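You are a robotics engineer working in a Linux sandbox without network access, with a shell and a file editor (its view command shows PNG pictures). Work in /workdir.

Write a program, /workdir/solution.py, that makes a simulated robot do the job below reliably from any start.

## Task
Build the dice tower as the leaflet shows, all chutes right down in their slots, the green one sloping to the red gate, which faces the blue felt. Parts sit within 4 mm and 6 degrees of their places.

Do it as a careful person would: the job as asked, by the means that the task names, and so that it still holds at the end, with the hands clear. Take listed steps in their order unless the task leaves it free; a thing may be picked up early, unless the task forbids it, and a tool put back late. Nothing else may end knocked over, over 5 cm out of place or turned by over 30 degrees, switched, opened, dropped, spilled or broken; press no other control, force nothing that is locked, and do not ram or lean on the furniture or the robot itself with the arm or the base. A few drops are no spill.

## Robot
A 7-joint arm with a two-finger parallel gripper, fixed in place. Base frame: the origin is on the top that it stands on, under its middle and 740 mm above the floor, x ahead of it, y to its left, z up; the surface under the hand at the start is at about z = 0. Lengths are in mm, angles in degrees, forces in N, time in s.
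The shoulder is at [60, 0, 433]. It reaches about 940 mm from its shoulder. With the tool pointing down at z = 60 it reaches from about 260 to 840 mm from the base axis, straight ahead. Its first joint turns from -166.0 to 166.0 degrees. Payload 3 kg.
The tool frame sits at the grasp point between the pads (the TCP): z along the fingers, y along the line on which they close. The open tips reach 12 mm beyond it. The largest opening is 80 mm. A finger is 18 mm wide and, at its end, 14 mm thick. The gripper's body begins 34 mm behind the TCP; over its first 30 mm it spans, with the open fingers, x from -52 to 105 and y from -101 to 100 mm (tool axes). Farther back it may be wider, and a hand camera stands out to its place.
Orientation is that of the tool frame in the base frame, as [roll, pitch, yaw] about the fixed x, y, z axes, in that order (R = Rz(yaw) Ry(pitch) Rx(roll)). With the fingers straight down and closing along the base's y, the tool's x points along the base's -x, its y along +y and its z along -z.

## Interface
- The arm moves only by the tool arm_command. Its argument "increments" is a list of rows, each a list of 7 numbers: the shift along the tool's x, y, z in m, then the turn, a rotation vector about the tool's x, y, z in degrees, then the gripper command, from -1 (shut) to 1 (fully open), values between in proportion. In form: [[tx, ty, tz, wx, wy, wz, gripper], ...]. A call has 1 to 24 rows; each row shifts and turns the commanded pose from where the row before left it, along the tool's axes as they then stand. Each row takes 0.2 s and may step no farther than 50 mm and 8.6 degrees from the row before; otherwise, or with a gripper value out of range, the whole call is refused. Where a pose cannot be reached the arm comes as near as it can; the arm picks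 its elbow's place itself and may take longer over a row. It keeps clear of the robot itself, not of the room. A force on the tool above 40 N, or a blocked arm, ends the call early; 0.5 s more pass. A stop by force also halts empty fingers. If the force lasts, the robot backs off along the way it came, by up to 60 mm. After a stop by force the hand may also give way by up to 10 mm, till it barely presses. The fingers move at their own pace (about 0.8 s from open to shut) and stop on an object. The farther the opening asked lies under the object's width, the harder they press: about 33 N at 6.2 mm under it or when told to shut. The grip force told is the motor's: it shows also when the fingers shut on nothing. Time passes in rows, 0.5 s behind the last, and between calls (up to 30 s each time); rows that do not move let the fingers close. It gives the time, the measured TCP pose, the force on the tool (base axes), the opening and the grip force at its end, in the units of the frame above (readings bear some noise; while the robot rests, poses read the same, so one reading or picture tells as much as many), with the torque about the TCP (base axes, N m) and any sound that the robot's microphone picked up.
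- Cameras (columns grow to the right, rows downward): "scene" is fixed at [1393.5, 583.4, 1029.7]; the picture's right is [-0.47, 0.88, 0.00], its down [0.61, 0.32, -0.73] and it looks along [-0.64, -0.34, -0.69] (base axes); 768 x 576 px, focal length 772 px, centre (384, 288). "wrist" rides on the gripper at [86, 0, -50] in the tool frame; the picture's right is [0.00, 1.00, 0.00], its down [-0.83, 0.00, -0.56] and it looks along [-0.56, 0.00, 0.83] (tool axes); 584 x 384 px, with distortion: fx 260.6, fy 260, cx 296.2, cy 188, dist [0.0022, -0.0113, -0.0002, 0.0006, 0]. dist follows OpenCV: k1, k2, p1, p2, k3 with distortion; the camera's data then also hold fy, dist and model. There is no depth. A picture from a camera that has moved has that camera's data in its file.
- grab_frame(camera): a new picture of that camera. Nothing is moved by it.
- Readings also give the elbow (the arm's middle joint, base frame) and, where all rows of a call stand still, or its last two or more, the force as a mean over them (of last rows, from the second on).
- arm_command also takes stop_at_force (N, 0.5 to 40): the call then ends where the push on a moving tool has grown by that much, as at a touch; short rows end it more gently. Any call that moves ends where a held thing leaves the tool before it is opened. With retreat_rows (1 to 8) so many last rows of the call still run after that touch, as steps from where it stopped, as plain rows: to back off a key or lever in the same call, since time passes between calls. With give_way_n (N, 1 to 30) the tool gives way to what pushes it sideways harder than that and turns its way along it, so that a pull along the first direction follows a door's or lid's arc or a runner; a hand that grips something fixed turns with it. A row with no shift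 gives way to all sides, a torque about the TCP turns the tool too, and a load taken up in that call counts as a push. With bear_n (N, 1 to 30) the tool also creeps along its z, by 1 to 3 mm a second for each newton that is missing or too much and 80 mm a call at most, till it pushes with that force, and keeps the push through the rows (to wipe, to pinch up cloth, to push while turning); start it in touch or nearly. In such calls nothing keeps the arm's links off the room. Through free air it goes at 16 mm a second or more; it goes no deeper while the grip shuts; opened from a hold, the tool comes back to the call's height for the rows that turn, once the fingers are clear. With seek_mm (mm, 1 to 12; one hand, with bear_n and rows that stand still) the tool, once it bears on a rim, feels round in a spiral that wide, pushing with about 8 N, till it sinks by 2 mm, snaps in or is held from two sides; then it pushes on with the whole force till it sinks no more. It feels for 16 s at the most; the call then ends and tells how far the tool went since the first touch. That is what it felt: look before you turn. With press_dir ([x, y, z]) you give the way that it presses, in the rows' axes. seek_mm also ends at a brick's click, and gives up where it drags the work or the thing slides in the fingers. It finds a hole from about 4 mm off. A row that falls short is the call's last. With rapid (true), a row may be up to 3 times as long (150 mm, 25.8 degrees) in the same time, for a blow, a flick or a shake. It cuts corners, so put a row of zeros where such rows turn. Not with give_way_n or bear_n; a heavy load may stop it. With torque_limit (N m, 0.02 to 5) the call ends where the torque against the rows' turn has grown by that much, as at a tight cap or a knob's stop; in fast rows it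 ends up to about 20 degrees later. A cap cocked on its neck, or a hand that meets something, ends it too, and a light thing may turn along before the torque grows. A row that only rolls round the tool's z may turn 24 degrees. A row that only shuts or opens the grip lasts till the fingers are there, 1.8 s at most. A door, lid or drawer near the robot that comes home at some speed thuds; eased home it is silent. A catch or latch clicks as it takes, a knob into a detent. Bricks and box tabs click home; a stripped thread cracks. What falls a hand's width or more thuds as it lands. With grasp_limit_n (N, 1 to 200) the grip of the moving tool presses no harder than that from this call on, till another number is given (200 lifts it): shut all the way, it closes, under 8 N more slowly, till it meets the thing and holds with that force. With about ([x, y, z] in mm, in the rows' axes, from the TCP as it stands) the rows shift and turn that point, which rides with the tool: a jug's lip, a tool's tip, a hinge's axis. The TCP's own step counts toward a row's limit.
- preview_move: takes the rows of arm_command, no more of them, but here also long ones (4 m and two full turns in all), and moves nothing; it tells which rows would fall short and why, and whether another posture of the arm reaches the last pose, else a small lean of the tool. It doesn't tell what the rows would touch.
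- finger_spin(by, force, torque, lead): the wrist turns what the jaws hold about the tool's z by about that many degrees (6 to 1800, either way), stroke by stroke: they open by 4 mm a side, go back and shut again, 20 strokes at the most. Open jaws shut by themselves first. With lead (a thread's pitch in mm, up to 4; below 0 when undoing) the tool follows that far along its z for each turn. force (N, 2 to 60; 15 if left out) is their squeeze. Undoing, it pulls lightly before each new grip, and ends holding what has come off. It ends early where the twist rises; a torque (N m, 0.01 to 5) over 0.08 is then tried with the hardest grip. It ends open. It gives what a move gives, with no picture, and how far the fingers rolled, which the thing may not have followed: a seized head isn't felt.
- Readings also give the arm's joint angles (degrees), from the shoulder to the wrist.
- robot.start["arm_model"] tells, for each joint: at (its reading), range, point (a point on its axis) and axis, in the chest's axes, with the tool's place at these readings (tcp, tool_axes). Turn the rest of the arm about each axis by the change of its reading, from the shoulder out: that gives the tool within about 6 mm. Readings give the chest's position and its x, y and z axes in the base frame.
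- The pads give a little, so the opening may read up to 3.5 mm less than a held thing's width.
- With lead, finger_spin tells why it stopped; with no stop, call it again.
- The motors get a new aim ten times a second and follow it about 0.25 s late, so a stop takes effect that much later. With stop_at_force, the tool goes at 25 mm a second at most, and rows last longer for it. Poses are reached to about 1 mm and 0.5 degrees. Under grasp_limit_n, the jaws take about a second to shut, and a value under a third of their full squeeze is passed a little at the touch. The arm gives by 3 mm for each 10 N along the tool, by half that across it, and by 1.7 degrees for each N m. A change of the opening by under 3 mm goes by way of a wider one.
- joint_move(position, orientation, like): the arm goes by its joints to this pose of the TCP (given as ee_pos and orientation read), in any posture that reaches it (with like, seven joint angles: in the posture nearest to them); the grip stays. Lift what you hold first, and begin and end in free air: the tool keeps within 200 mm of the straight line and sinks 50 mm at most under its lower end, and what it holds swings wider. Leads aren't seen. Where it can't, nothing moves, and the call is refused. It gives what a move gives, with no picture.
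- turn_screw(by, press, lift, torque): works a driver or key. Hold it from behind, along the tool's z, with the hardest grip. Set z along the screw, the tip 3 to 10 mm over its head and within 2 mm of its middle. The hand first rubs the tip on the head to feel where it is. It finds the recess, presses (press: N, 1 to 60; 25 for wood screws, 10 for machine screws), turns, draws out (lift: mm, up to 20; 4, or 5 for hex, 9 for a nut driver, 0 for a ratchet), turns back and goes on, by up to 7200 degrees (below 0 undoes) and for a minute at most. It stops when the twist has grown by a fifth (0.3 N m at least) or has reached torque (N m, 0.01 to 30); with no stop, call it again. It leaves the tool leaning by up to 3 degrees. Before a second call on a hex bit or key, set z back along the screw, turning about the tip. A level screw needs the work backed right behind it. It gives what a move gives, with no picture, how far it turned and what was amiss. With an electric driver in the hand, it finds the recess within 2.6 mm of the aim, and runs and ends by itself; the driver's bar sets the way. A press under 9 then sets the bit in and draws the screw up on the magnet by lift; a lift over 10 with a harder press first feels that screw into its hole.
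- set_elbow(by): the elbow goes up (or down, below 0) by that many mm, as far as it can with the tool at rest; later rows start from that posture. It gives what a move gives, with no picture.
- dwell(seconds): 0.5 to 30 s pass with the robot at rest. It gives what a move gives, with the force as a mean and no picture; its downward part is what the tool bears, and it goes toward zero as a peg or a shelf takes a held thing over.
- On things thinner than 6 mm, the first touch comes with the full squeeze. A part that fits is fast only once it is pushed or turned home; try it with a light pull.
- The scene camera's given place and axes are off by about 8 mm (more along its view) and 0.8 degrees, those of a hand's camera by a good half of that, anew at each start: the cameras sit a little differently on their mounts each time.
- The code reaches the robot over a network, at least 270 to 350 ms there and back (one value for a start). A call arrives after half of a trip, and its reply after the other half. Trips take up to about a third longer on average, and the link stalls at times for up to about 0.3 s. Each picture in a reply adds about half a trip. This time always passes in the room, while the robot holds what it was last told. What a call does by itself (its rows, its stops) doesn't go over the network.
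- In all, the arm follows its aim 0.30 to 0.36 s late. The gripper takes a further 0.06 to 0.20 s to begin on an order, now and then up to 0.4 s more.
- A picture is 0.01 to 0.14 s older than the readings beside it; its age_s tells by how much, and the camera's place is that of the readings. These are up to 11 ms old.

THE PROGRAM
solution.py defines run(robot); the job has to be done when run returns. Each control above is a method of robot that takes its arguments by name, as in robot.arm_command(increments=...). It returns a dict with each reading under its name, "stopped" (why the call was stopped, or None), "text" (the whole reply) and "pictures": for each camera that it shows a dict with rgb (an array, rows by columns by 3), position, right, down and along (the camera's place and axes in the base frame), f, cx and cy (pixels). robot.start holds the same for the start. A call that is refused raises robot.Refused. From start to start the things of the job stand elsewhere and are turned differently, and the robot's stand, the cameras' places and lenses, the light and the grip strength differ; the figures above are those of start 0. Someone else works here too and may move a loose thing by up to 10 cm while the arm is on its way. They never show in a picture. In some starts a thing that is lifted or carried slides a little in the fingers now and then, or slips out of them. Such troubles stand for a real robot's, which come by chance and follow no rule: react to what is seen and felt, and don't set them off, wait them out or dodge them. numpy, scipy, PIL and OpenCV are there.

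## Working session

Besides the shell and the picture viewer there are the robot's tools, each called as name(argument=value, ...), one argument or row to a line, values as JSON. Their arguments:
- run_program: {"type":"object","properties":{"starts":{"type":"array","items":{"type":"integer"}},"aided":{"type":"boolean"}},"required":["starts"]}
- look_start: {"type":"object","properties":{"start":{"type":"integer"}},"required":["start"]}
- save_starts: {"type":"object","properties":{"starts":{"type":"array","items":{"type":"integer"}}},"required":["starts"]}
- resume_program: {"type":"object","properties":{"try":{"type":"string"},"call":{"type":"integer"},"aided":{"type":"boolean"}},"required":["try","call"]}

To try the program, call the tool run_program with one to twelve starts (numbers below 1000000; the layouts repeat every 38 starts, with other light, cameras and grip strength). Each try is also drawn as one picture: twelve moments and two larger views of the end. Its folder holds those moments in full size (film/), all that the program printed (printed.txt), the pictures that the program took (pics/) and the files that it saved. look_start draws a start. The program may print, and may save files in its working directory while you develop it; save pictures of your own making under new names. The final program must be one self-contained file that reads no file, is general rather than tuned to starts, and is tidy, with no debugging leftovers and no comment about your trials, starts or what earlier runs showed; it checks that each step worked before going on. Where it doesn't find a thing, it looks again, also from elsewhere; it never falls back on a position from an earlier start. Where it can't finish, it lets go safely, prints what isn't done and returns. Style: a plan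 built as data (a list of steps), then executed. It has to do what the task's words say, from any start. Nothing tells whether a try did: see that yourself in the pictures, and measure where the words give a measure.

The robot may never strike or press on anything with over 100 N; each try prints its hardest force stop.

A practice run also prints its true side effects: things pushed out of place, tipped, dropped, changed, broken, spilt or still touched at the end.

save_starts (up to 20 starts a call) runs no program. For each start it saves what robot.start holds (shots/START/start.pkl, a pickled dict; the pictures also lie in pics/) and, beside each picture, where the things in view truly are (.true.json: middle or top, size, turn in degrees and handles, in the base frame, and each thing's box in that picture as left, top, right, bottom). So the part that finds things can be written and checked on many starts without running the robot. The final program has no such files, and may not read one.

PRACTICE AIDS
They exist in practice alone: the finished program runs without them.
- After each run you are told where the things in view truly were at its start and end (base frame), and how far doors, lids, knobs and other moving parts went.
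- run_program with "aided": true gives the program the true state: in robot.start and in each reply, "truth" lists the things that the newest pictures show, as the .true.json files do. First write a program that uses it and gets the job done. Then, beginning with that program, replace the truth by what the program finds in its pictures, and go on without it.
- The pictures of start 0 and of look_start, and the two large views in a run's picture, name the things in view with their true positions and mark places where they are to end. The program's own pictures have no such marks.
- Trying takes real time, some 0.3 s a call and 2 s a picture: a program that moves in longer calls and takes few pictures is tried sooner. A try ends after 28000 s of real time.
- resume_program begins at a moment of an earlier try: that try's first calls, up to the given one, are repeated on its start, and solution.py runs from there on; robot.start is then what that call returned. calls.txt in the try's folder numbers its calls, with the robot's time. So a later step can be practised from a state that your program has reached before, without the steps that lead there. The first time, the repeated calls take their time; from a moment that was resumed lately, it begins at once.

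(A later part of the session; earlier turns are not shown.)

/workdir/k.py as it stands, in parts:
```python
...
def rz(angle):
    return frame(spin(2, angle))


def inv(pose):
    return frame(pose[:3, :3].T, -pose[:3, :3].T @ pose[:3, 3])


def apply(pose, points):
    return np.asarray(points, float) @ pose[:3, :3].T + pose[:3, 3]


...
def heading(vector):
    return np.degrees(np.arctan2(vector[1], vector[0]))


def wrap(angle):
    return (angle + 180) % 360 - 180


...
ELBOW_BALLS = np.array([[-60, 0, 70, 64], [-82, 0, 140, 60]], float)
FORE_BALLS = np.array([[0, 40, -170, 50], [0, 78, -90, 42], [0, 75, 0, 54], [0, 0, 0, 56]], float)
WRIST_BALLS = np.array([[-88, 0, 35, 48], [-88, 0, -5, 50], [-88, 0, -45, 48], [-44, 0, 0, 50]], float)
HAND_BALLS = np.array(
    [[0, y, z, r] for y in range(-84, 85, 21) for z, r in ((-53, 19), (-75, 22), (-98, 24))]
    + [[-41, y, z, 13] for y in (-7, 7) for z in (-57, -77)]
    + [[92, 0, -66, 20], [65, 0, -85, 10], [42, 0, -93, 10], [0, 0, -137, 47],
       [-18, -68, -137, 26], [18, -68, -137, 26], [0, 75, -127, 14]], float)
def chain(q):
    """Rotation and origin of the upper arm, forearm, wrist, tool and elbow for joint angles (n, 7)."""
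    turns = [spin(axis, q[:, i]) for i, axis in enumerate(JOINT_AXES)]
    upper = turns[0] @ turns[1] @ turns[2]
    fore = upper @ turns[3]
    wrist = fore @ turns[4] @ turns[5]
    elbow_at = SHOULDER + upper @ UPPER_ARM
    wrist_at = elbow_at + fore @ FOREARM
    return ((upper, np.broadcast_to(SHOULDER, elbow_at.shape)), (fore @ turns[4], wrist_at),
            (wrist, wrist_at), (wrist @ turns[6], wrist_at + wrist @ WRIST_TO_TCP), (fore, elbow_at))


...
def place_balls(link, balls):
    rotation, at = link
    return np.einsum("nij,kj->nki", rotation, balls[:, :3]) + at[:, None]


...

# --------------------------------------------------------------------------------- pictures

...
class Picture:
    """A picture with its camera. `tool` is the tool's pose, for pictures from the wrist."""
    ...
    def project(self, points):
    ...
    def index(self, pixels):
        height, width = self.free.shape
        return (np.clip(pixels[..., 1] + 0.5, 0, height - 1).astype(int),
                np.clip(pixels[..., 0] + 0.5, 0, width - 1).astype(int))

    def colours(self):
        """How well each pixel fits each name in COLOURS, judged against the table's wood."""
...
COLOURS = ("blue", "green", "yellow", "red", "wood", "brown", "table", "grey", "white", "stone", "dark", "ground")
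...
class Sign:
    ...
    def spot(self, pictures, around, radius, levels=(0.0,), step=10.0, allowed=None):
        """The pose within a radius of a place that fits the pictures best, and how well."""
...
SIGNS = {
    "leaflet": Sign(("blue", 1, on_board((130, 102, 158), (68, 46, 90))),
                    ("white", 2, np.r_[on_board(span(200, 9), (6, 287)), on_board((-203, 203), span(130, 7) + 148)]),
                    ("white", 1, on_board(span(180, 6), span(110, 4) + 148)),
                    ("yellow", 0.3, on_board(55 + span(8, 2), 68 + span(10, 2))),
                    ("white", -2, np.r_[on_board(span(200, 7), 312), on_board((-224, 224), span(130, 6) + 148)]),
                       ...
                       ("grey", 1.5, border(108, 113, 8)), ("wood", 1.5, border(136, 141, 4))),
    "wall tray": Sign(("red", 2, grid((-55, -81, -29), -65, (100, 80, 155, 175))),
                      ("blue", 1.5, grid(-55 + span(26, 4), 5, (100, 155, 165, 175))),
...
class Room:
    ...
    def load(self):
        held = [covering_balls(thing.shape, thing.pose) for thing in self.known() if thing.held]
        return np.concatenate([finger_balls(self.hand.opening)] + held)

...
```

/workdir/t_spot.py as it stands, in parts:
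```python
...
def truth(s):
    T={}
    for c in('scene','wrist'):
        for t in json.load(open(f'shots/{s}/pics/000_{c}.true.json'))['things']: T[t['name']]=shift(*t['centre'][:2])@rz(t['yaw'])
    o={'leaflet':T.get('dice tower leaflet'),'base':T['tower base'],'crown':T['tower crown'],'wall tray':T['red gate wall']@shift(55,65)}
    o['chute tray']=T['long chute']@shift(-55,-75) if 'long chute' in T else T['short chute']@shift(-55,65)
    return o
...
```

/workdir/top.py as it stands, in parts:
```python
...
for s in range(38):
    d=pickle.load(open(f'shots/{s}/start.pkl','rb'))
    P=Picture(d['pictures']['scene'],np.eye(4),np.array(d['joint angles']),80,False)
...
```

View /workdir/v/top0.jpg

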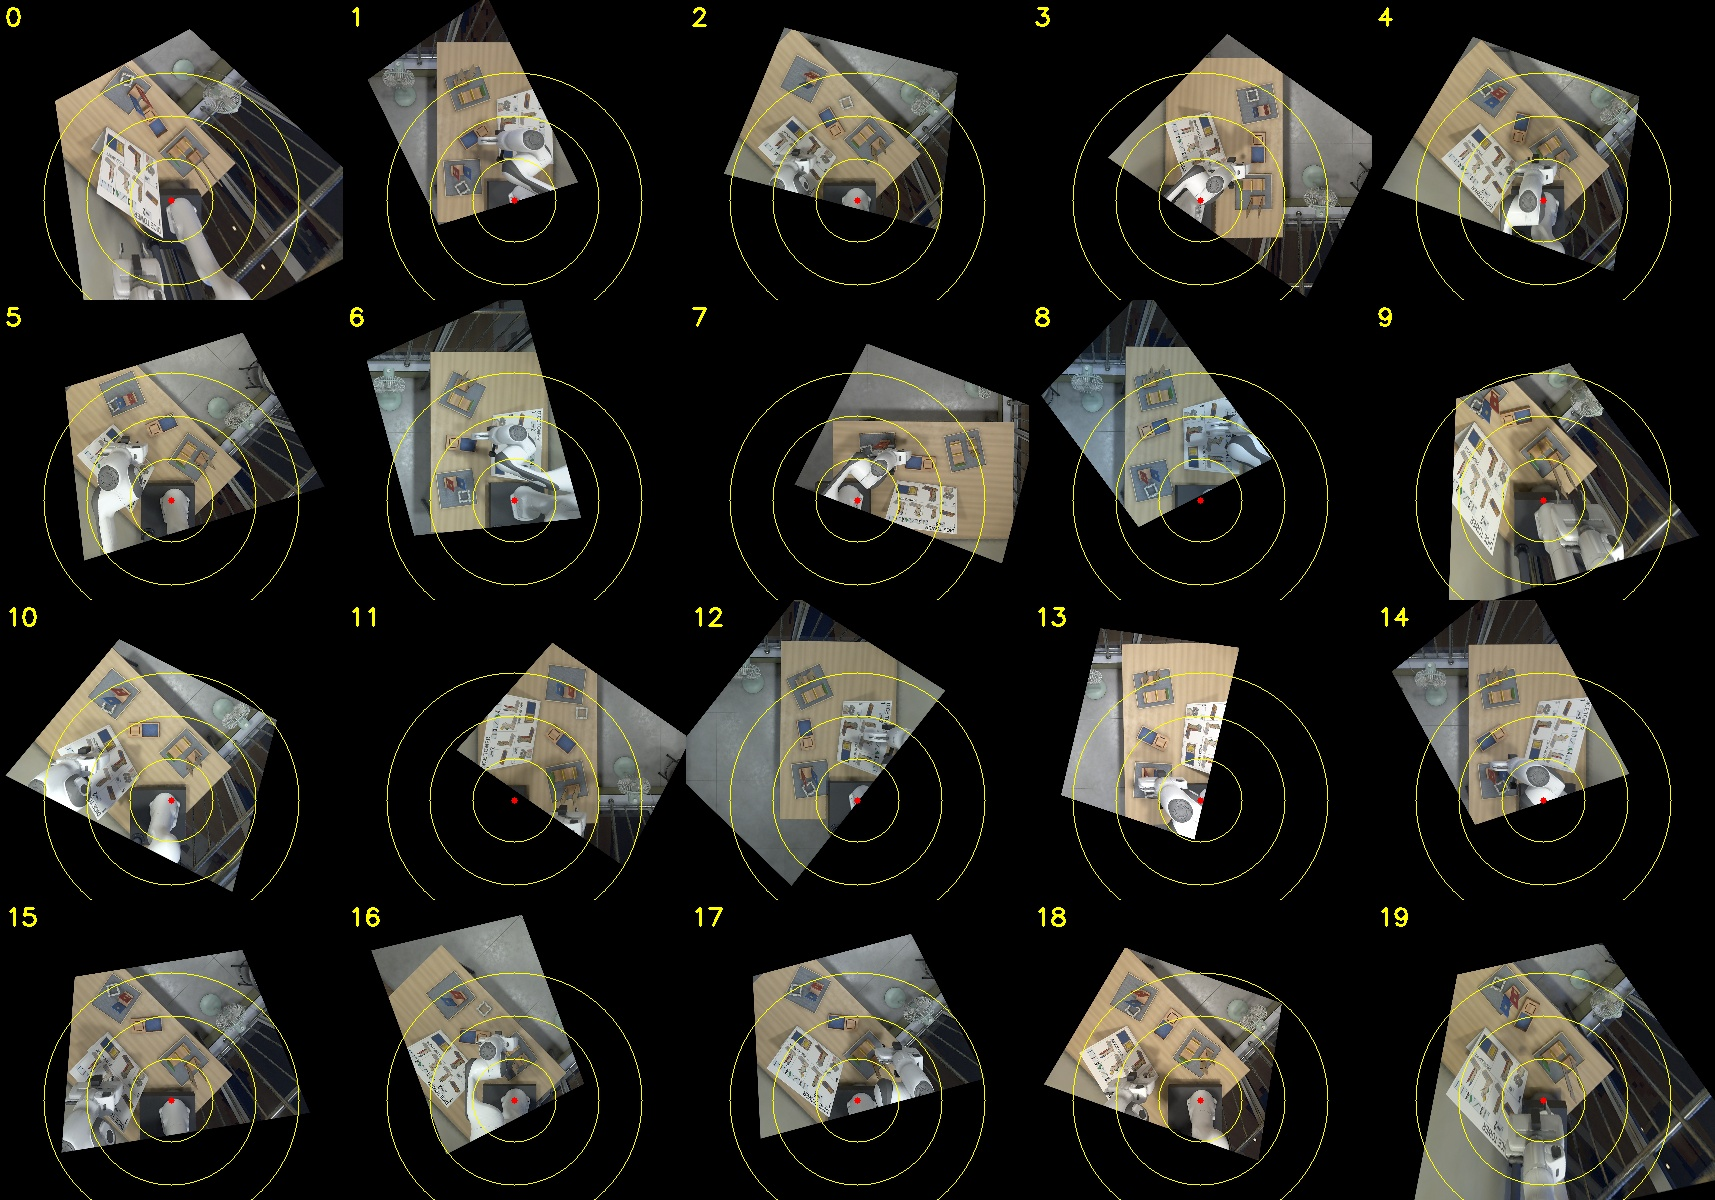

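View /workdir/v/top20.jpg

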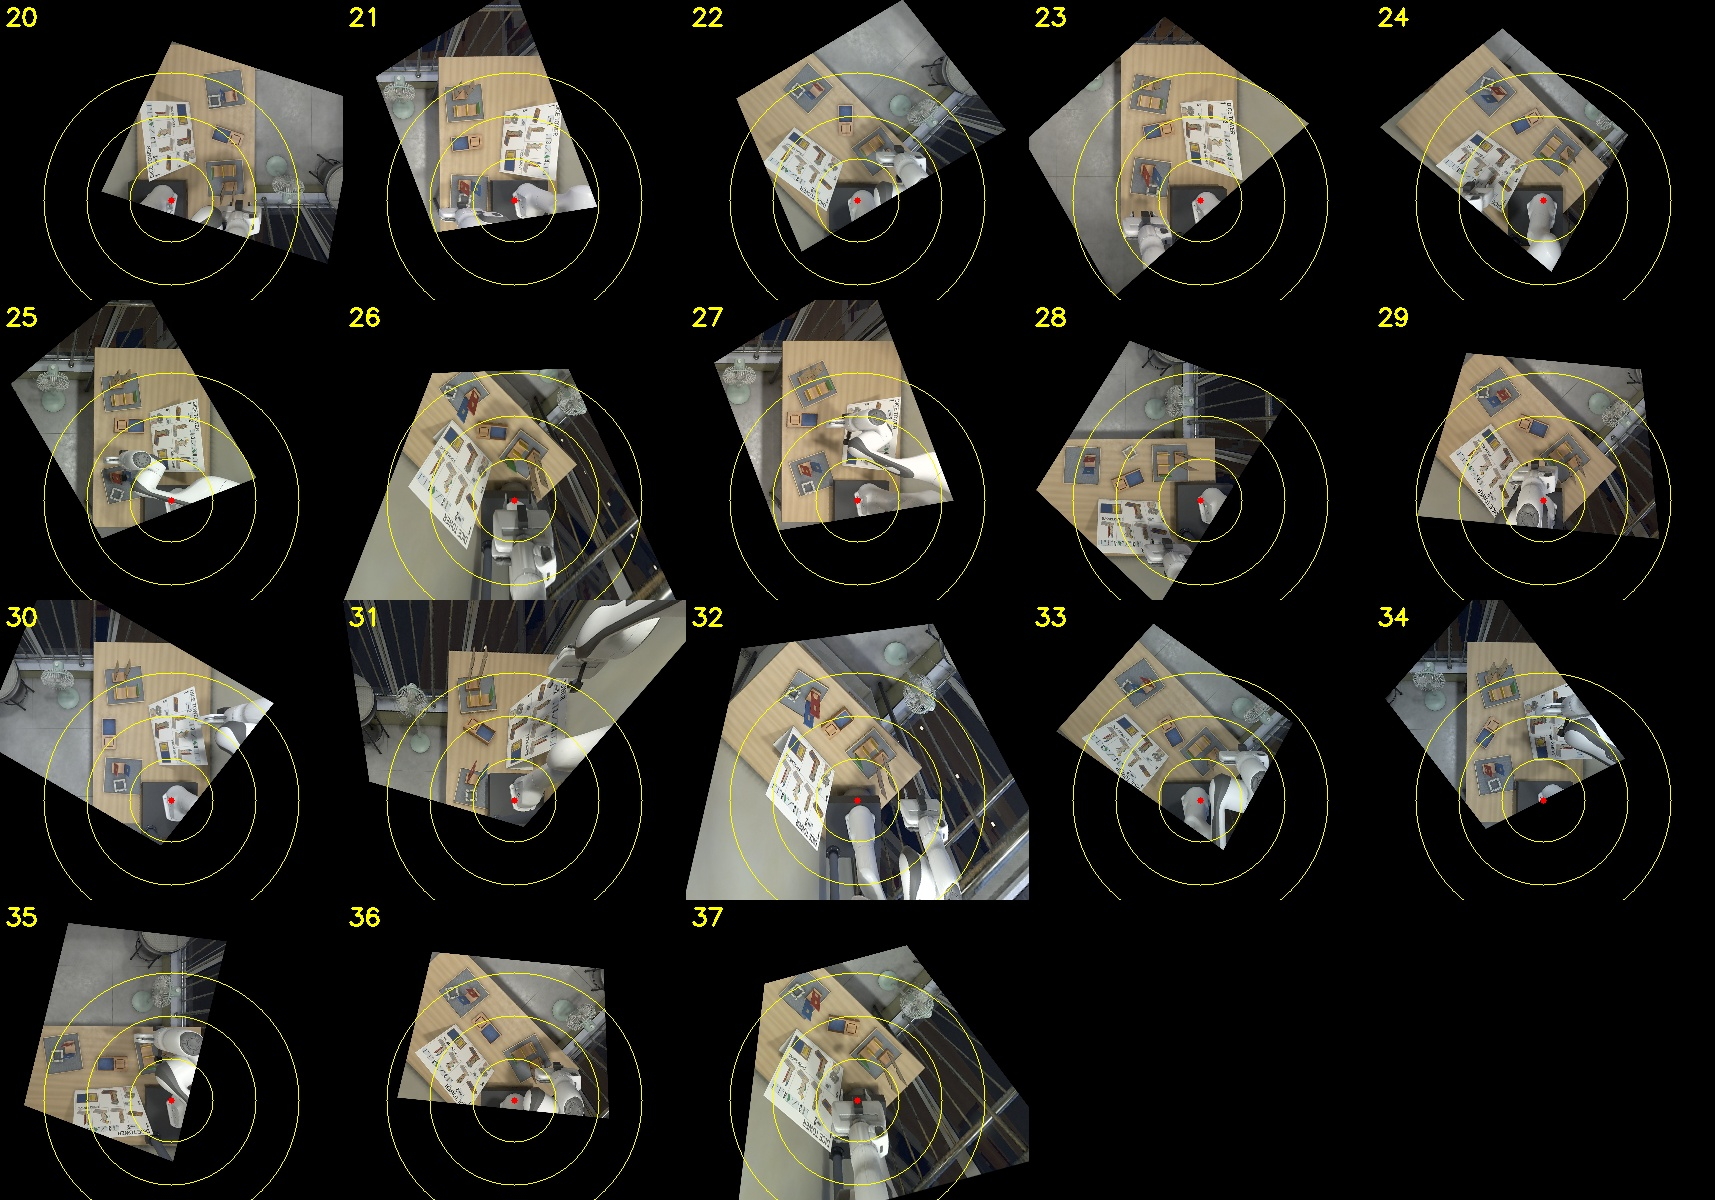

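```bash
cd /workdir && cat > top2.py <<'E'
import pickle,cv2,numpy as np
from k import *
ims=[]
for s in (0,1,5,6,10,12,15,18,21,24,30,31):
    d=pickle.load(open(f'shots/{s}/start.pkl','rb'))
    P=Picture(d['pictures']['scene'],np.eye(4),np.array(d['joint angles']),80,False)
    xs=np.arange(400,-400,-2.); ys=np.arange(400,-400,-2.)
    X_,Y_=np.meshgrid(xs,ys,indexing='ij')
    px=P.project(np.stack([X_,Y_,0*X_+100],-1)).astype(np.float32)
    im=cv2.remap(d['pictures']['scene']['rgb'][:,:,::-1].copy(),px[...,0],px[...,1],cv2.INTER_LINEAR)
    im=(255*(im/255)**.55).astype(np.uint8)
    for a in range(0,400,50):
        for b in range(0,400,50): cv2.circle(im,(a,b),1,(0,0,255),-1)
    cv2.circle(im,(200,200),3,(0,255,255),-1)
    cv2.putText(im,str(s),(5,25),0,.8,(0,255,255),2); ims.append(im)
cv2.imwrite(f'v/a.jpg',np.vstack([np.hstack(ims[i:i+4]) for i in range(0,12,4)]))
E
python3 top2.py
```

```text
(no output)
```

View /workdir/v/a.jpg

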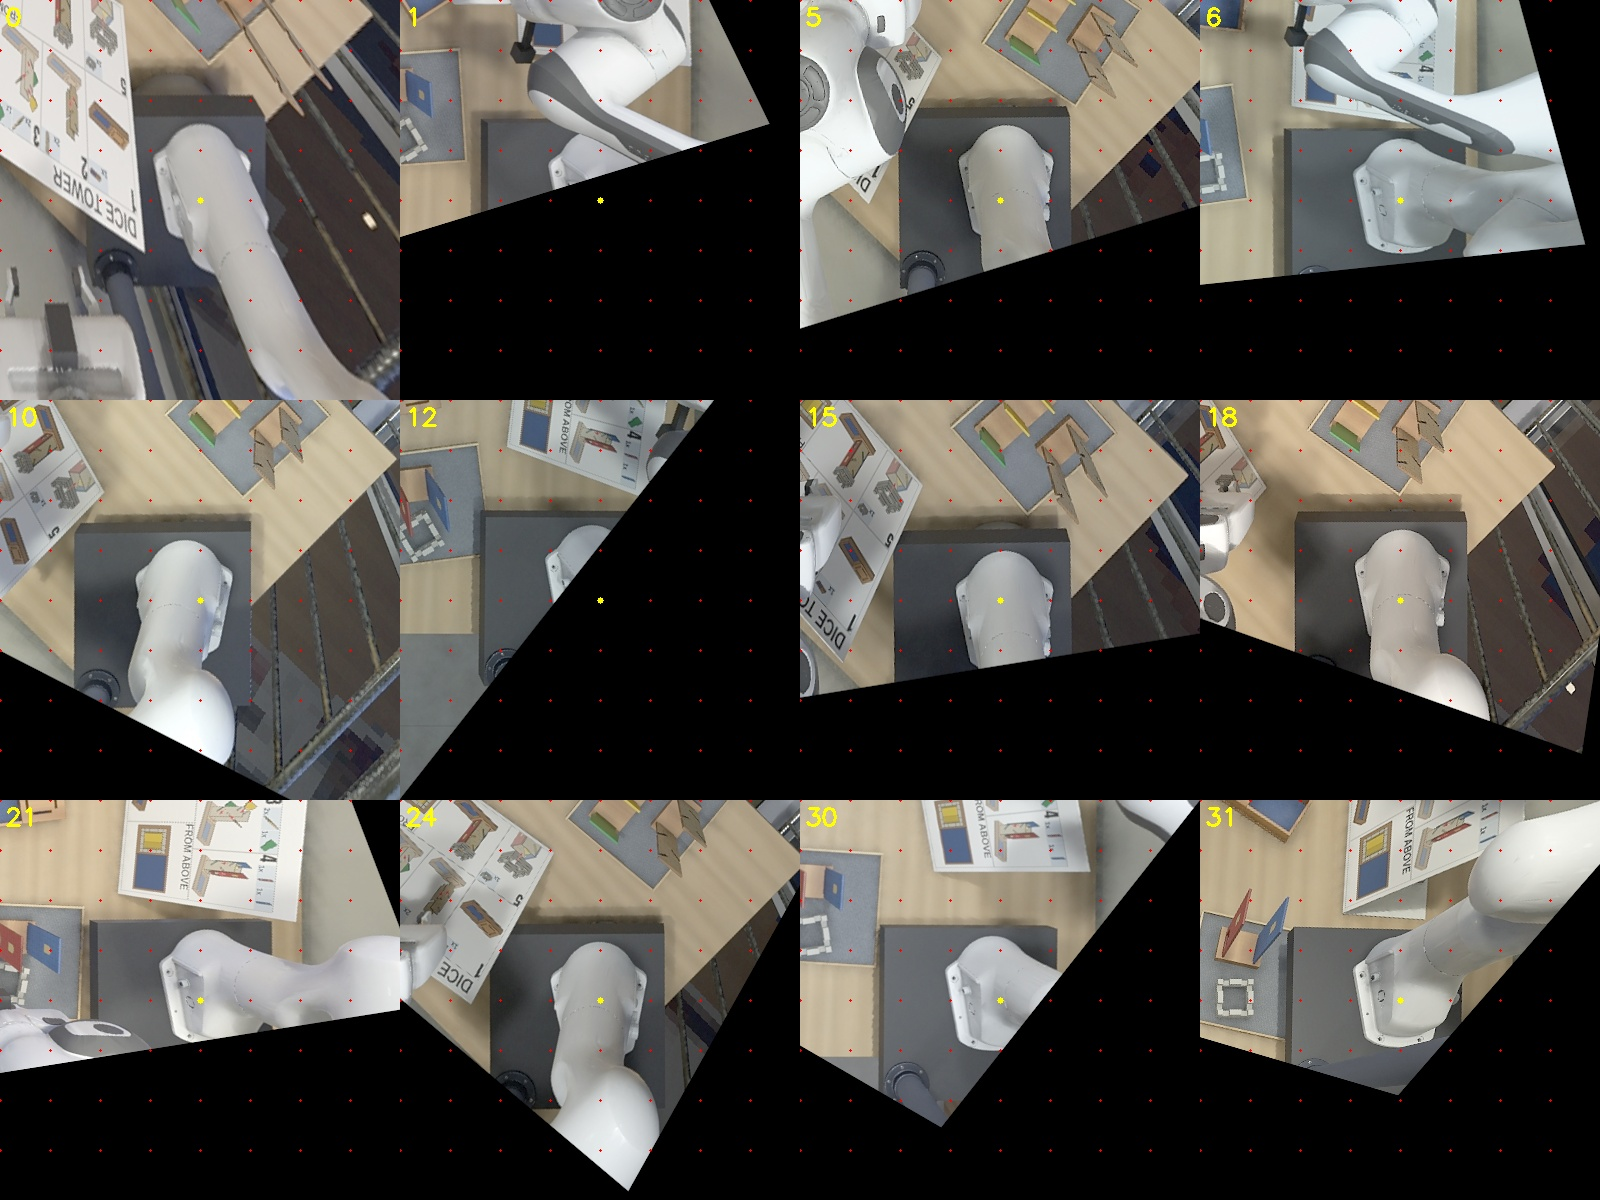

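```bash
cd /workdir && cat > tab.py <<'E'
import pickle,cv2,numpy as np
from k import *
from t_spot import truth
out={}
for s in range(38):
    d=pickle.load(open(f'shots/{s}/start.pkl','rb'))
    P=Picture(d['pictures']['scene'],np.eye(4),np.array(d['joint angles']),80,False)
    T=truth(s)
    if T['leaflet'] is None: T['leaflet']=SIGNS['leaflet'].spot([P],(400,0),900)[0]
    row=(T['wall tray']-T['chute tray'])[:3,3]; a=round(heading(row)/45)*45
    F=rz(a); c=apply(inv(F),(T['wall tray']+T['chute tray'])[:3,3]/2)
    us=np.arange(-900,900,4.); vs=np.arange(-500,900,4.)
    U,V=np.meshgrid(us+c[0],vs+c[1],indexing='ij')
    at=P.index(P.project(apply(F,np.stack([U,V,0*U],-1))))
    w=P.colours()[COLOURS.index('wood')][at]; f=P.free[at]
    def edge(prof,n,xs,lo,hi,sign):
        g=np.nan_to_num(np.convolve(prof,np.r_[np.ones(4),-np.ones(4)]/4,'same')*sign); m=(xs>lo)&(xs<hi)
        i=np.argmax(np.where(m,g,-9)); return xs[i] if g[i]>.25 else np.nan
    with np.errstate(all='ignore'):
        m=np.abs(us)<550; pv=(w*f)[m].sum(0)/np.where(f[m].sum(0)>15,f[m].sum(0),np.nan)
        m=(vs>-100)&(vs<500); pu=(w*f)[:,m].sum(1)/np.where(f[:,m].sum(1)>15,f[:,m].sum(1),np.nan)
    e=[edge(pu,0,us,-800,-450,1)+c[0],edge(pu,0,us,450,800,-1)+c[0],edge(pv,0,vs,-330,-120,1)+c[1],edge(pv,0,vs,500,800,-1)+c[1]]
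    L=apply(inv(F),T['leaflet'][:3,3]); ch=apply(inv(F),T['chute tray'][:3,3]); wa=apply(inv(F),T['wall tray'][:3,3])
    print('%2d a %4d err %5.1f'%(s,a,wrap(heading(row)-a)),'u %5.0f %5.0f v %5.0f %5.0f'%tuple(e),'size %5.0f %5.0f'%(e[1]-e[0],e[3]-e[2]),'leaf->front %4.0f'%(L[1]-e[2]),'row->front %4.0f'%(c[1]-e[2]),'ch->end %4.0f'%(ch[0]-e[0]), 'leaf',L[:2].round(),'yaw %.0f'%wrap(heading(T['leaflet'][:3,0])-a))
    out[s]=dict(T,a=a,e=e)
pickle.dump(out,open('layouts.pkl','wb'))
E
python3 tab.py
```

```text
[[  0.   -0.8  -0.6  86.1]
 [  1.    0.    0.    0. ]
 [  0.   -0.6   0.8 -50.2]
 [  0.    0.    0.    1. ]]
 0 a   45 err  -2.4 u  -137   nan v  -499   321 size   nan   820 leaf->front  522 row->front  200 ch->end  305 leaf [455.  23.] yaw 10
 1 a  180 err  -3.3 u -1108   nan v  -545   275 size   nan   820 leaf->front  530 row->front  204 ch->end  336 leaf [-491.  -15.] yaw 2
 2 a   45 err   1.7 u   nan   nan v  -546   274 size   nan   820 leaf->front  544 row->front  208 ch->end  nan leaf [515.  -1.] yaw 1
 3 a    0 err  -2.6 u  -260  1000 v  -572   252 size  1260   824 leaf->front  515 row->front  176 ch->end  333 leaf [399. -57.] yaw 19
 4 a   45 err   1.2 u  -155  1105 v  -490   330 size  1260   820 leaf->front  533 row->front  212 ch->end  354 leaf [519.  43.] yaw -4
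 5 a   45 err   2.0 u  -191   nan v  -501   315 size   nan   816 leaf->front  527 row->front  216 ch->end  299 leaf [459.  26.] yaw -3
 6 a  180 err  -3.7 u -1043   nan v  -591   233 size   nan   824 leaf->front  526 row->front  204 ch->end  298 leaf [-390.  -65.] yaw -2
 7 a   90 err   1.0 u -1089   179 v  -554   274 size  1268   828 leaf->front  539 row->front  224 ch->end  332 leaf [-476.  -16.] yaw -8
 8 a  180 err  -2.5 u -1069   nan v   nan   290 size   nan   nan leaf->front  nan row->front  nan ch->end  282 leaf [-454.  -33.] yaw 1
 9 a   45 err   2.1 u   -96   nan v  -438   nan size   nan   nan leaf->front  510 row->front  204 ch->end  326 leaf [542.  72.] yaw -9
10 a   45 err   5.1 u   nan   nan v  -462   386 size   nan   848 leaf->front  508 row->front  164 ch->end  nan leaf [483.  46.] yaw -16
11 a    0 err   0.6 u   nan   nan v  -578   262 size   nan   840 leaf->front  529 row->front  204 ch->end  nan leaf [502. -49.] yaw -10
12 a -180 err   1.4 u -1113   135 v  -542   274 size  1248   816 leaf->front  522 row->front  220 ch->end  338 leaf [-460.  -20.] yaw -6
13 a  180 err  -2.1 u -1100   160 v  -539   nan size  1260   nan leaf->front  510 row->front  208 ch->end  318 leaf [-453.  -29.] yaw -6
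14 a  180 err  -0.5 u -1092   nan v  -524   300 size   nan   824 leaf->front  532 row->front  196 ch->end  309 leaf [-469.    8.] yaw -14
15 a   45 err   2.0 u  -182   nan v  -422   nan size   nan   nan leaf->front  483 row->front  160 ch->end  349 leaf [468.  61.] yaw -4
16 a   45 err   1.2 u  -115  1141 v  -401   423 size  1256   824 leaf->front  525 row->front  208 ch->end  362 leaf [542. 124.] yaw -4
17 a   45 err  -2.5 u   nan  1092 v  -489   319 size   nan   808 leaf->front  490 row->front  208 ch->end  nan leaf [457.   0.] yaw 7
18 a   45 err   3.2 u   nan   nan v  -394   426 size   nan   820 leaf->front  536 row->front  204 ch->end  nan leaf [549. 142.] yaw -13
19 a   45 err  -4.5 u  -180   nan v  -511   nan size   nan   nan leaf->front  506 row->front  168 ch->end  357 leaf [455.  -5.] yaw 0
20 a    0 err   0.2 u   -39   nan v  -578   246 size   nan   824 leaf->front  528 row->front  200 ch->end  172 leaf [468. -50.] yaw 7
21 a -180 err   2.4 u -1012   nan v  -528   nan size   nan   nan leaf->front  532 row->front  180 ch->end  340 leaf [-400.    4.] yaw -4
22 a   45 err   2.4 u   nan   nan v  -504   312 size   nan   816 leaf->front  521 row->front  200 ch->end  nan leaf [453.  17.] yaw 9
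23 a -180 err   0.4 u -1087   nan v  -561   255 size   nan   816 leaf->front  540 row->front  232 ch->end  337 leaf [-489.  -21.] yaw 7
24 a   45 err   3.1 u  -160  1116 v  -478   358 size  1276   836 leaf->front  496 row->front  172 ch->end  344 leaf [453.  18.] yaw 9
25 a -180 err   1.5 u -1066   190 v  -548   268 size  1256   816 leaf->front  407 row->front  208 ch->end  285 leaf [-515. -141.] yaw -70
26 a   45 err  -1.5 u  -129   nan v  -493   315 size   nan   808 leaf->front  501 row->front  212 ch->end  308 leaf [525.   8.] yaw -0
27 a  180 err  -0.0 u -1119   157 v  -532   308 size  1276   840 leaf->front  521 row->front  204 ch->end  325 leaf [-440.  -11.] yaw -5
28 a   90 err   1.2 u  -102   nan v  -432   396 size   nan   828 leaf->front  520 row->front  172 ch->end  323 leaf [515.  88.] yaw -3
29 a   45 err   1.2 u  -198  1070 v  -521   319 size  1268   840 leaf->front  507 row->front  196 ch->end  306 leaf [446. -13.] yaw -9
30 a  180 err  -0.6 u -1109   163 v  -553   271 size  1272   824 leaf->front  532 row->front  228 ch->end  312 leaf [-474.  -21.] yaw 11
31 a  180 err  -0.2 u -1036   nan v  -473   nan size   nan   nan leaf->front  512 row->front  192 ch->end  297 leaf [-432.   39.] yaw -2
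32 a   45 err   4.0 u  -159  1129 v  -485   363 size  1288   848 leaf->front  543 row->front  192 ch->end  340 leaf [482.  58.] yaw -2
33 a   45 err  -1.4 u    47   nan v  -480   344 size   nan   824 leaf->front  518 row->front  204 ch->end  146 leaf [585.  38.] yaw 0
34 a  180 err  -1.4 u -1108   152 v  -539   277 size  1260   816 leaf->front  529 row->front  212 ch->end  320 leaf [-498.  -10.] yaw 11
35 a   90 err   0.4 u   nan   nan v  -521   319 size   nan   840 leaf->front  530 row->front  176 ch->end  nan leaf [461.   9.] yaw 4
36 a   45 err  -0.2 u   nan  1103 v  -482   346 size   nan   828 leaf->front  514 row->front  200 ch->end  nan leaf [471.  32.] yaw -5
37 a   45 err   4.7 u  -182   nan v  -492   nan size   nan   nan leaf->front  509 row->front  196 ch->end  353 leaf [456.  18.] yaw 4
```

```bash
cd /workdir && grep -v "^\[.*\]   fit" runs/013_start0/trace.txt | tail -22; cat runs/013_start0/stops.txt | tail -22; python3 - <<'E'
from k import *
import re
q=np.array(eval(re.findall(r'joint angles: (\[.*\])',open('runs/013_start0/stops.txt').read())[-1]))
upper, fore, wrist, tool, elbow = chain(q[None])
for l,b in((elbow,ELBOW_BALLS),(fore,FORE_BALLS),(wrist,WRIST_BALLS),(tool,HAND_BALLS)):
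    c=place_balls(l,b)[0]; u=(c[:,0]+c[:,1])/2**.5-b[:,3]; print(u.min(), c[u.argmin()])
E
```

```text
[58] STOP arm_command stopped in row 24: the force on the tool changed by as much  [0.50 -0.10 1.30] [0.06 -0.10 0.00]
[58] feel True [0. 0.] 0.42 [-0.18 -0.53  0.42  0.09 -0.05 -0.05]
[63] STOP arm_command stopped in row 10: the force on the tool changed by as much  [-0.30 0.00 1.40] [0.03 -0.01 -0.02]
[63] press True 1.25
[65] pic 17 wrist
[66] ==== step 3 stand the second side wall t 151.40 cpu 37.27
[67]   hop [ 112.   -54.8 -102.9  126.9  -72.1   42.6 -149.6] [627.9  99.3 270.8] 0.10 154.70
[68]   hop [  50.   -78.3  -89.6  159.1  -76.4   89.5 -139.7] [ 324.1 -128.3  215.4] 0.10 157.70
[70] pic 18 wrist
[70] grip second side wall [  0.     0.   161.38   0.    10.     0.  ] 0.11 [ -44.24    3.74   -1.29  155.61 -152.67  -22.45 -113.  ]
[71]   hop [   1.2  -31.6  -48.   149.6 -115.1   32.5 -134.5] [ 399.2 -367.3  452.7] 0.10 165.90
[72]   hop [ -32.1    3.7  -14.   156.1 -150.3  -22.5 -116. ] [ 278.9 -118.1  214.3] 0.10 168.40
[75] pic 19 wrist
[80] closed 4.60
[81] pic 20 wrist
[81] in hand [ 0.78 -0.91  0.15  0.03  0.04 -0.17]
[84] pic 21 wrist
[84]   TRUTH held slotted side wall err(tool) [ 0.8  -0.69 -0.37] tilt 0 est 0.22 yaw -137.00 est -137.42
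[85]   hop [ -47.9    4.3  -25.3  126.5 -138.7  -15.6 -130.9] [ 296.  -467.   359.8] 4.60 193.10
[86] STOP joint_move the arm was blocked (forearm on something outside); the comm [3.20 -0.10 0.50] [0.02 0.12 -0.12]
[86]   hop [ -58.1    5.4  -27.1  111.8 -133.8  -13.4 -135.8] [ 210.2 -598.7  475.8] 4.60 194.80
[86] TROUBLE Trouble('the arm was stopped (the arm was blocked (forearm on something outside); the commanded pose is now the measured one)')
elbow: [277.9, -181.3, 594.9]
joints allow a turn about the tool's z of: [310.0, -50.0]
chest position: [-0.2, 0.2, 432.9]
chest axes: [[1.0, 0.0, 0.0], [0.0, 1.0, 0.0], [0.0, 0.0, 1.0]]
stopped in row 10: the force on the tool changed by as much as was asked; the commanded pose now lies on the row's line, as far along as the tool got

time: 194.8
ee_pos: [210.2, -598.7, 475.8]
orientation: [125.8, -2.9, 12.9]
ft_force: [3.2, -0.1, 0.5]
wrist_torque: [0.02, 0.12, -0.12]
grip_width: 4.6
gripper_force: 33.6
joint angles: [-58.1, 5.4, -27.1, 111.8, -133.8, -13.4, -135.8]
elbow: [85.3, -107.2, 739.4]
the forearm leant on something, up to 112 N
chest position: [-0.1, 0.3, 432.9]
chest axes: [[1.0, -0.0001, -0.0002], [0.0001, 1.0, -0.0002], [0.0002, 0.0002, 1.0]]
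hardest press of base, trunk or arm so far: 72 N
stops so far: 1
stopped: the arm was blocked (forearm on something outside); the commanded pose is now the measured one

-181.41885865192268 [  96.73703919 -268.44923582  751.28210845]
-345.2849855271708 [  54.94038429 -466.87956134  596.40937509]
-278.33175647491726 [ 138.65511847 -461.5649852   619.3134918 ]
-301.9007885461441 [ 158.78057794 -567.34799128  511.81998348]
```

```bash
cd /workdir && grep -v "^\[.*\]   fit" runs/013_start5/trace.txt | tail -12; tail -5 runs/013_start5/calls.txt; cat runs/013_start1/trace.txt | cut -c1-200 | head -120
```

```text
[68] grip second side wall [  0.   0. 160.   0.  -0.   0.] 0.00 [  82.11  -11.29 -117.27  151.43  156.03  -25.24  -69.  ]
[69]   hop [  54.7  -26.7  -95.1  132.2   -1.2   39.9 -118.3] [ 491.  -317.7  344.8] 0.10 165.80
[70]   hop [  74.6    6.7  -99.8  106.2   68.2   12.4 -108.8] [ 676.8 -300.3  691.1] 0.10 168.70
[71]   hop [  79.1   -2.2 -109.4  128.7  112.8   -6.3  -89.6] [ 492.5 -369.3  406.4] 0.10 171.00
[72]   hop [  77.6  -12.7 -111.4  152.3  151.4  -25.6  -63.4] [ 250.9 -174.1  212.9] 0.10 173.10
[75] pic 19 wrist
[80] closed 4.50
[81] pic 20 wrist
[81] in hand [ 1.08 -0.09 -1.61  0.01  0.17 -0.05]
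[84] pic 21 wrist
[84]   TRUTH held slotted side wall err(tool) [-0.87 -0.39  0.61] tilt 0 est 0.13 yaw -125.00 est -124.76
[85] TROUBLE Trouble('the arm found no way (it found no way there; nothing moved)')
80 187.7 s arm_command
81 188.1 s grab_frame
82 190.7 s arm_command
83 192.5 s arm_command
84 192.9 s grab_frame
[1] ==== step 0 find the kit t 1.20 cpu 1.56
[1] pic 1 scene
[3]   hop [ 44.1 -43.9  -2.8 126.8  -2.   96.9   2.5] [292.5 190.2 639.9] 79.90 6.40
[5] pic 2 scene
[5] spot leaflet 0.81
[5] spot base 1.00
[5] spot chute tray 0.99
[5] spot wall tray 1.00
[6] ==== step 1 measure the camera's mount t 14.10 cpu 6.48
[7]   hop [  1.4   1.7  34.9 131.   -1.   66.7   1. ] [419.3 262.4 324.5] 79.90 16.70
[9] pic 3 wrist
[9] spot base 0.94
[9]   fit 1 base  pics [3] q 0.68 n 179 [ 1.1  -1.55  0.   -0.   -0.   -0.02] [0.24 0.19 0.   0.   0.   0.19]
[10]   hop [ 18.4  41.4  14.6 109.6 -11.4  60.2   7.9] [486.5 272.9 106.8] 79.90 22.20
[12] pic 4 wrist
[13]   hop [ 10.2  29.   17.6 137.3 -41.6  19.4 -47.4] [456.1 253.1 114.3] 79.90 26.50
[15] pic 5 wrist
[16]   hop [ 34.8  27.   -0.8 139.2  17.8  15.1  64.3] [456.6 253.6 114.4] 79.90 32.10
[18] pic 6 wrist
[19]   hop [ 53.2  28.8 -16.5 150.1  -4.4  -9.6  36.1] [429.5 249.7 110.2] 79.90 35.90
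[21] pic 7 wrist
[21]   fit 2 base  pics [4] q 0.67 n 288 [ 1.76  0.23  6.02 -0.33  0.47 -0.18] [0.07 0.09 0.13 0.22 0.11 0.07]
[21]   fit 3 base  pics [5] q 0.67 n 279 [-2.02 -0.71  4.34 -0.03 -0.38 -0.01] [0.11 0.11 0.15 0.24 0.1  0.08]
[21]   fit 4 base  pics [6] q 0.71 n 233 [ 5.72 -0.38  4.77  0.15  0.12 -0.06] [0.16 0.1  0.2  0.28 0.14 0.08]
[21]   fit 5 base  pics [7] q 0.68 n 335 [ 3.84  3.41  3.   -0.09 -0.2   0.03] [0.1  0.13 0.1  0.1  0.1  0.09]
[21]   fit 6 base  pics [4] q 0.63 n 276 [ 0. -0.  0. -0.  0. -0.] [0. 0. 0. 0. 0. 0.]
[21]   fit 7 base  pics [5] q 0.65 n 279 [-0. -0. -0. -0. -0.  0.] [0. 0. 0. 0. 0. 0.]
[21]   fit 8 base  pics [6] q 0.69 n 232 [-0.  0.  0.  0.  0.  0.] [0. 0. 0. 0. 0. 0.]
[21]   fit 9 base  pics [7] q 0.67 n 335 [ 0. -0. -0.  0. -0.  0.] [0. 0. 0. 0. 0. 0.]
[21] calibrate [0.63 0.65 0.69 0.67] [-0.28  1.8   5.94  0.19  0.12 -0.31]
[22]   hop [ 38.9 -17.9 -30.3 131.   -7.2  83.7   7.4] [451.8  40.7 442. ] 79.90 46.60
[24] pic 8 wrist
[24] spot leaflet 0.79
[24]   fit 10 leaflet  pics [8] q 0.49 n 105 [-0.06 -3.25 -0.   -0.   -0.    1.25] [0.7  0.28 0.   0.   0.   0.15]
[25]   hop [ 81.8 -17.1  -5.5 151.7  -1.9  64.6   1.7] [139.2 322.6 323.6] 79.90 51.60
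[27] pic 9 wrist
[27] spot wall tray 0.94
[27]   fit 11 wall tray  pics [9] q 0.63 n 147 [-3.77  2.95  0.    0.    0.    5.37] [0.24 0.23 0.   0.   0.   0.13]
[28]   hop [ 38.   33.6 -17.1  89.4  10.3  64.6  -6.1] [675.6 275.1 306.6] 79.90 57.40
[30] pic 10 wrist
[30] spot chute tray 0.96
[30]   fit 12 chute tray  pics [10] q 0.63 n 184 [10.14  0.48  0.    0.    0.   -2.63] [0.22 0.21 0.   0.   0.   0.13]
[30] spot crown 0.78
[31] ==== step 2 stand the first side wall t 63.20 cpu 19.05
[32]   hop [ 23.1  38.7  -1.1  63.7   8.3  56.6 -36.3] [803.9 323.9 465. ] 79.90 67.20
[33]   hop [ 21.1  60.1   5.6  59.3   7.1  51.9 -54.5] [786.8 357.4 215.1] 79.90 68.90
[35] pic 11 wrist
[35]   fit 13 first side wall  pics [11] q 0.78 n 243 [-3.63  0.06  0.02  0.03 -0.06  0.56] [0.21 0.27 0.1  0.11 0.08 0.28]
[35]   fit 14 first side wall  pics [11] q 0.52 n 252 [3.93 0.6  0.01 0.03 0.05 0.49] [0.23 0.36 0.1  0.13 0.08 0.32]
[35] grip first side wall [  0.     0.   162.35  31.26  -0.   177.27] 0.33 [ 49.06  69.96 -37.92  55.04  41.14  45.84  -5.  ]
[36]   hop [ 32.8  54.3 -16.9  50.4  25.5  46.9 -23.8] [854.4 370.2 410.4] 79.90 75.70
[37]   hop [ 47.8  68.8 -34.9  55.6  37.9  44.7  -4.4] [802.9 402.7 215.9] 79.90 77.30
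[40] pic 12 wrist
[40]   fit 15 first side wall  pics [12] q 0.68 n 137 [-0.   -0.97  0.   -0.02  0.   -0.58] [0.37 0.24 0.1  0.08 0.09 0.2 ]
[40]   fit 16 first side wall  pics [11 12] q 0.73 n 379 [-0.45  0.2  -0.06  0.02 -0.06 -0.33] [0.17 0.18 0.08 0.07 0.07 0.14]
[45] closed 4.90
[46] pic 13 wrist
[46] in hand [ 0.02  0.31 -0.65  0.08  0.02  0.05]
[49] pic 14 wrist
[49]   TRUTH held slotted side wall err(tool) [0.59 0.22 0.18] tilt 0 est 0.12 yaw -161.00 est -161.39
[49]   fit 17 first side wall held pics [14] q 0.87 n 100 [ 2.04 -0.46  1.62 -0.03  0.2  -0.22] [0.36 0.14 0.21 0.07 0.18 0.25]
[50]   hop [ 85.8  57.8 -61.3  75.7  43.3  37.7  28.3] [658.9 570.6 406.1] 4.90 99.70
[51]   hop [119.5  47.6 -75.1 144.9  47.8  36.7  63.2] [445.9 213.6 214.8] 4.90 102.80
[53] pic 15 wrist
[53]   TRUTH held slotted side wall err(tool) [-0.2  -0.61  0.02] tilt 0 est 0.16 yaw 122.00 est 122.08
[53]   fit 18 first side wall held pics [15] q 0.86 n 100 [ 1.02 -0.45  0.66 -0.06 -0.06 -0.22] [0.38 0.13 0.23 0.07 0.18 0.25]
[53]   fit 19 base  pics [15] q 0.65 n 100 [-0.45 -0.75  0.    0.   -0.    0.08] [0.18 0.15 0.   0.   0.   0.28]
[56] pic 16 wrist
[56]   TRUTH held slotted side wall err(tool) [ 0.64 -0.68 -0.18] tilt 0 est 0.16 yaw 122.00 est 122.09
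[56]   fit 20 first side wall held pics [16] q 0.81 n 100 [ 0.96 -0.41  0.55 -0.15 -0.03 -0.2 ] [0.38 0.14 0.21 0.07 0.2  0.25]
[56]   fit 21 base  pics [16] q 0.70 n 115 [-0.1   0.38  0.    0.   -0.   -0.02] [0.12 0.14 0.   0.   0.   0.24]
[57] STOP arm_command stopped in row 24: the force on the tool changed by as much  [-1.00 -1.10 1.10] [-0.06 0.00 0.02]
[57] feel True [0. 0.] 1.05 [ 0.32 -0.13  1.05 -0.09  0.18  0.06]
[62] STOP arm_command stopped in row 9: the force on the tool changed by as much a [0.10 0.10 0.30] [-0.01 -0.01 0.00]
[62] press True 1.14
[64] pic 17 wrist
[64]   fit 22 first side wall  pics [17] q 0.77 n 126 [ 0.01 -0.07  0.27  0.01  0.06  0.04] [0.45 0.26 0.83 0.09 0.25 0.23]
[65] ==== step 3 stand the second side wall t 132.20 cpu 28.26
[66]   hop [ 47.8  70.2 -39.3  50.8  27.4  61.7  57.3] [785.4 361.8 215.2] 0.00 136.10
[68] pic 18 wrist
[68]   fit 23 second side wall  pics [18] q 0.53 n 207 [-4.22 -1.1  -0.    0.03 -0.02 -0.79] [0.27 0.39 0.1  0.13 0.08 0.32]
[68]   fit 24 second side wall  pics [18] q 0.84 n 206 [ 3.89  1.59  0.01 -0.    0.05 -0.96] [0.19 0.26 0.1  0.13 0.08 0.26]
[68] grip second side wall [  0.     0.   162.35   0.   -20.     0.  ] 0.37 [  6.82  64.84  29.17  60.21 -38.79  42.91  23.  ]
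[69]   hop [ 35.   52.6  16.1  43.8 -24.1  54.6  51.8] [716.9 573.  475.5] 0.00 143.10
[70]   hop [  6.9  64.7  28.8  60.4 -38.4  42.6  23.1] [825.1 338.  215.6] 0.00 145.00
[73] pic 19 wrist
[73]   fit 25 second side wall  pics [19] q 0.75 n 150 [-0.05 -0.08  0.    0.13 -0.01  0.82] [0.34 0.16 0.1  0.07 0.09 0.13]
[73]   fit 26 second side wall  pics [18 19] q 0.78 n 366 [ 0.19  0.18 -0.08  0.06  0.04 -0.16] [0.17 0.14 0.08 0.06 0.07 0.12]
[78] closed 4.40
[79] pic 20 wrist
[79] in hand [ 0.48  0.19  0.37 -0.07  0.05  0.05]
[82] pic 21 wrist
[82]   TRUTH held slotted side wall err(tool) [-0.05 -0.22 -0.53] tilt 0 est 0.24 yaw 19.00 est 18.61
[82]   fit 27 second side wall held pics [21] q 0.86 n 110 [-2.81  0.43  0.93  0.05 -0.8  -0.23] [0.43 0.14 0.19 0.06 0.22 0.25]
[83]   hop [ -9.7  35.4  63.3  64.7 -35.7  57.8   3.3] [725.1 402.2 676.5] 4.40 167.60
[84]   hop [-53.3  60.4  74.6 131.1 -54.2  49.3 -64.5] [498.9 245.9 215.8] 4.40 170.60
[86] pic 22 wrist
[86]   TRUTH held slotted side wall err(tool) [-0.34  0.87 -0.12] tilt 0 est 0.17 yaw 122.00 est 121.87
[86]   fit 28 second side wall held pics [22] q 0.88 n 108 [-1.9   0.42  0.29  0.14 -0.4  -0.22] [0.46 0.14 0.19 0.06 0.21 0.26]
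[86]   fit 29 base  pics [22] q 0.68 n 160 [ 0.61  0.57  0.    0.   -0.    0.07] [0.14 0.21 0.   0.   0.   0.16]
[89] pic 23 wrist
[89]   TRUTH held slotted side wall err(tool) [0.04 0.76 0.3 ] tilt 0 est 0.18 yaw 122.00 est 121.88
[89]   fit 30 second side wall held pics [23] q 0.79 n 104 [-0.93  0.45  1.02  0.06  1.18 -0.21] [0.55 0.14 0.24 0.07 0.26 0.27]
[89]   fit 31 base  pics [23] q 0.66 n 182 [ 0.05  0.26  0.    0.   -0.   -0.18] [0.13 0.16 0.   0.   0.   0.13]
[90] STOP arm_command stopped in row 24: the force on the tool changed by as much  [-0.10 -0.10 1.00] [-0.05 0.05 0.01]
[90] feel True [0. 0.] 1.23 [ 0.05 -0.58  1.23  0.09 -0.05 -0.03]
[95] STOP arm_command stopped in row 8: the force on the tool changed by as much a [0.10 0.70 0.80] [0.00 -0.02 0.02]
[95] press True 1.24
[97] pic 24 wrist
[97]   fit 32 second side wall  pics [24] q 0.79 n 108 [-0.18  0.24  0.36  0.01 -0.03  0.07] [0.43 0.31 0.85 0.11 0.24 0.21]
[98] ==== step 4 slide in the green chute t 200.60 cpu 35.45
[99]   hop [-22.4  68.4  47.9  86.8 -49.9  41.1 -34.8] [738.2 225.4 116. ] 0.00 203.30
[101] pic 25 wrist
[101]   fit 33 green chute  pics [25] q 0.65 n 165 [-4.24  0.18 -0.03 -0.11 -0.04  0.62] [0.14 0.24 0.1  0.18 0.09 0.22]
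[101] TROUBLE Trouble('no grip on the green chute is within reach')
```

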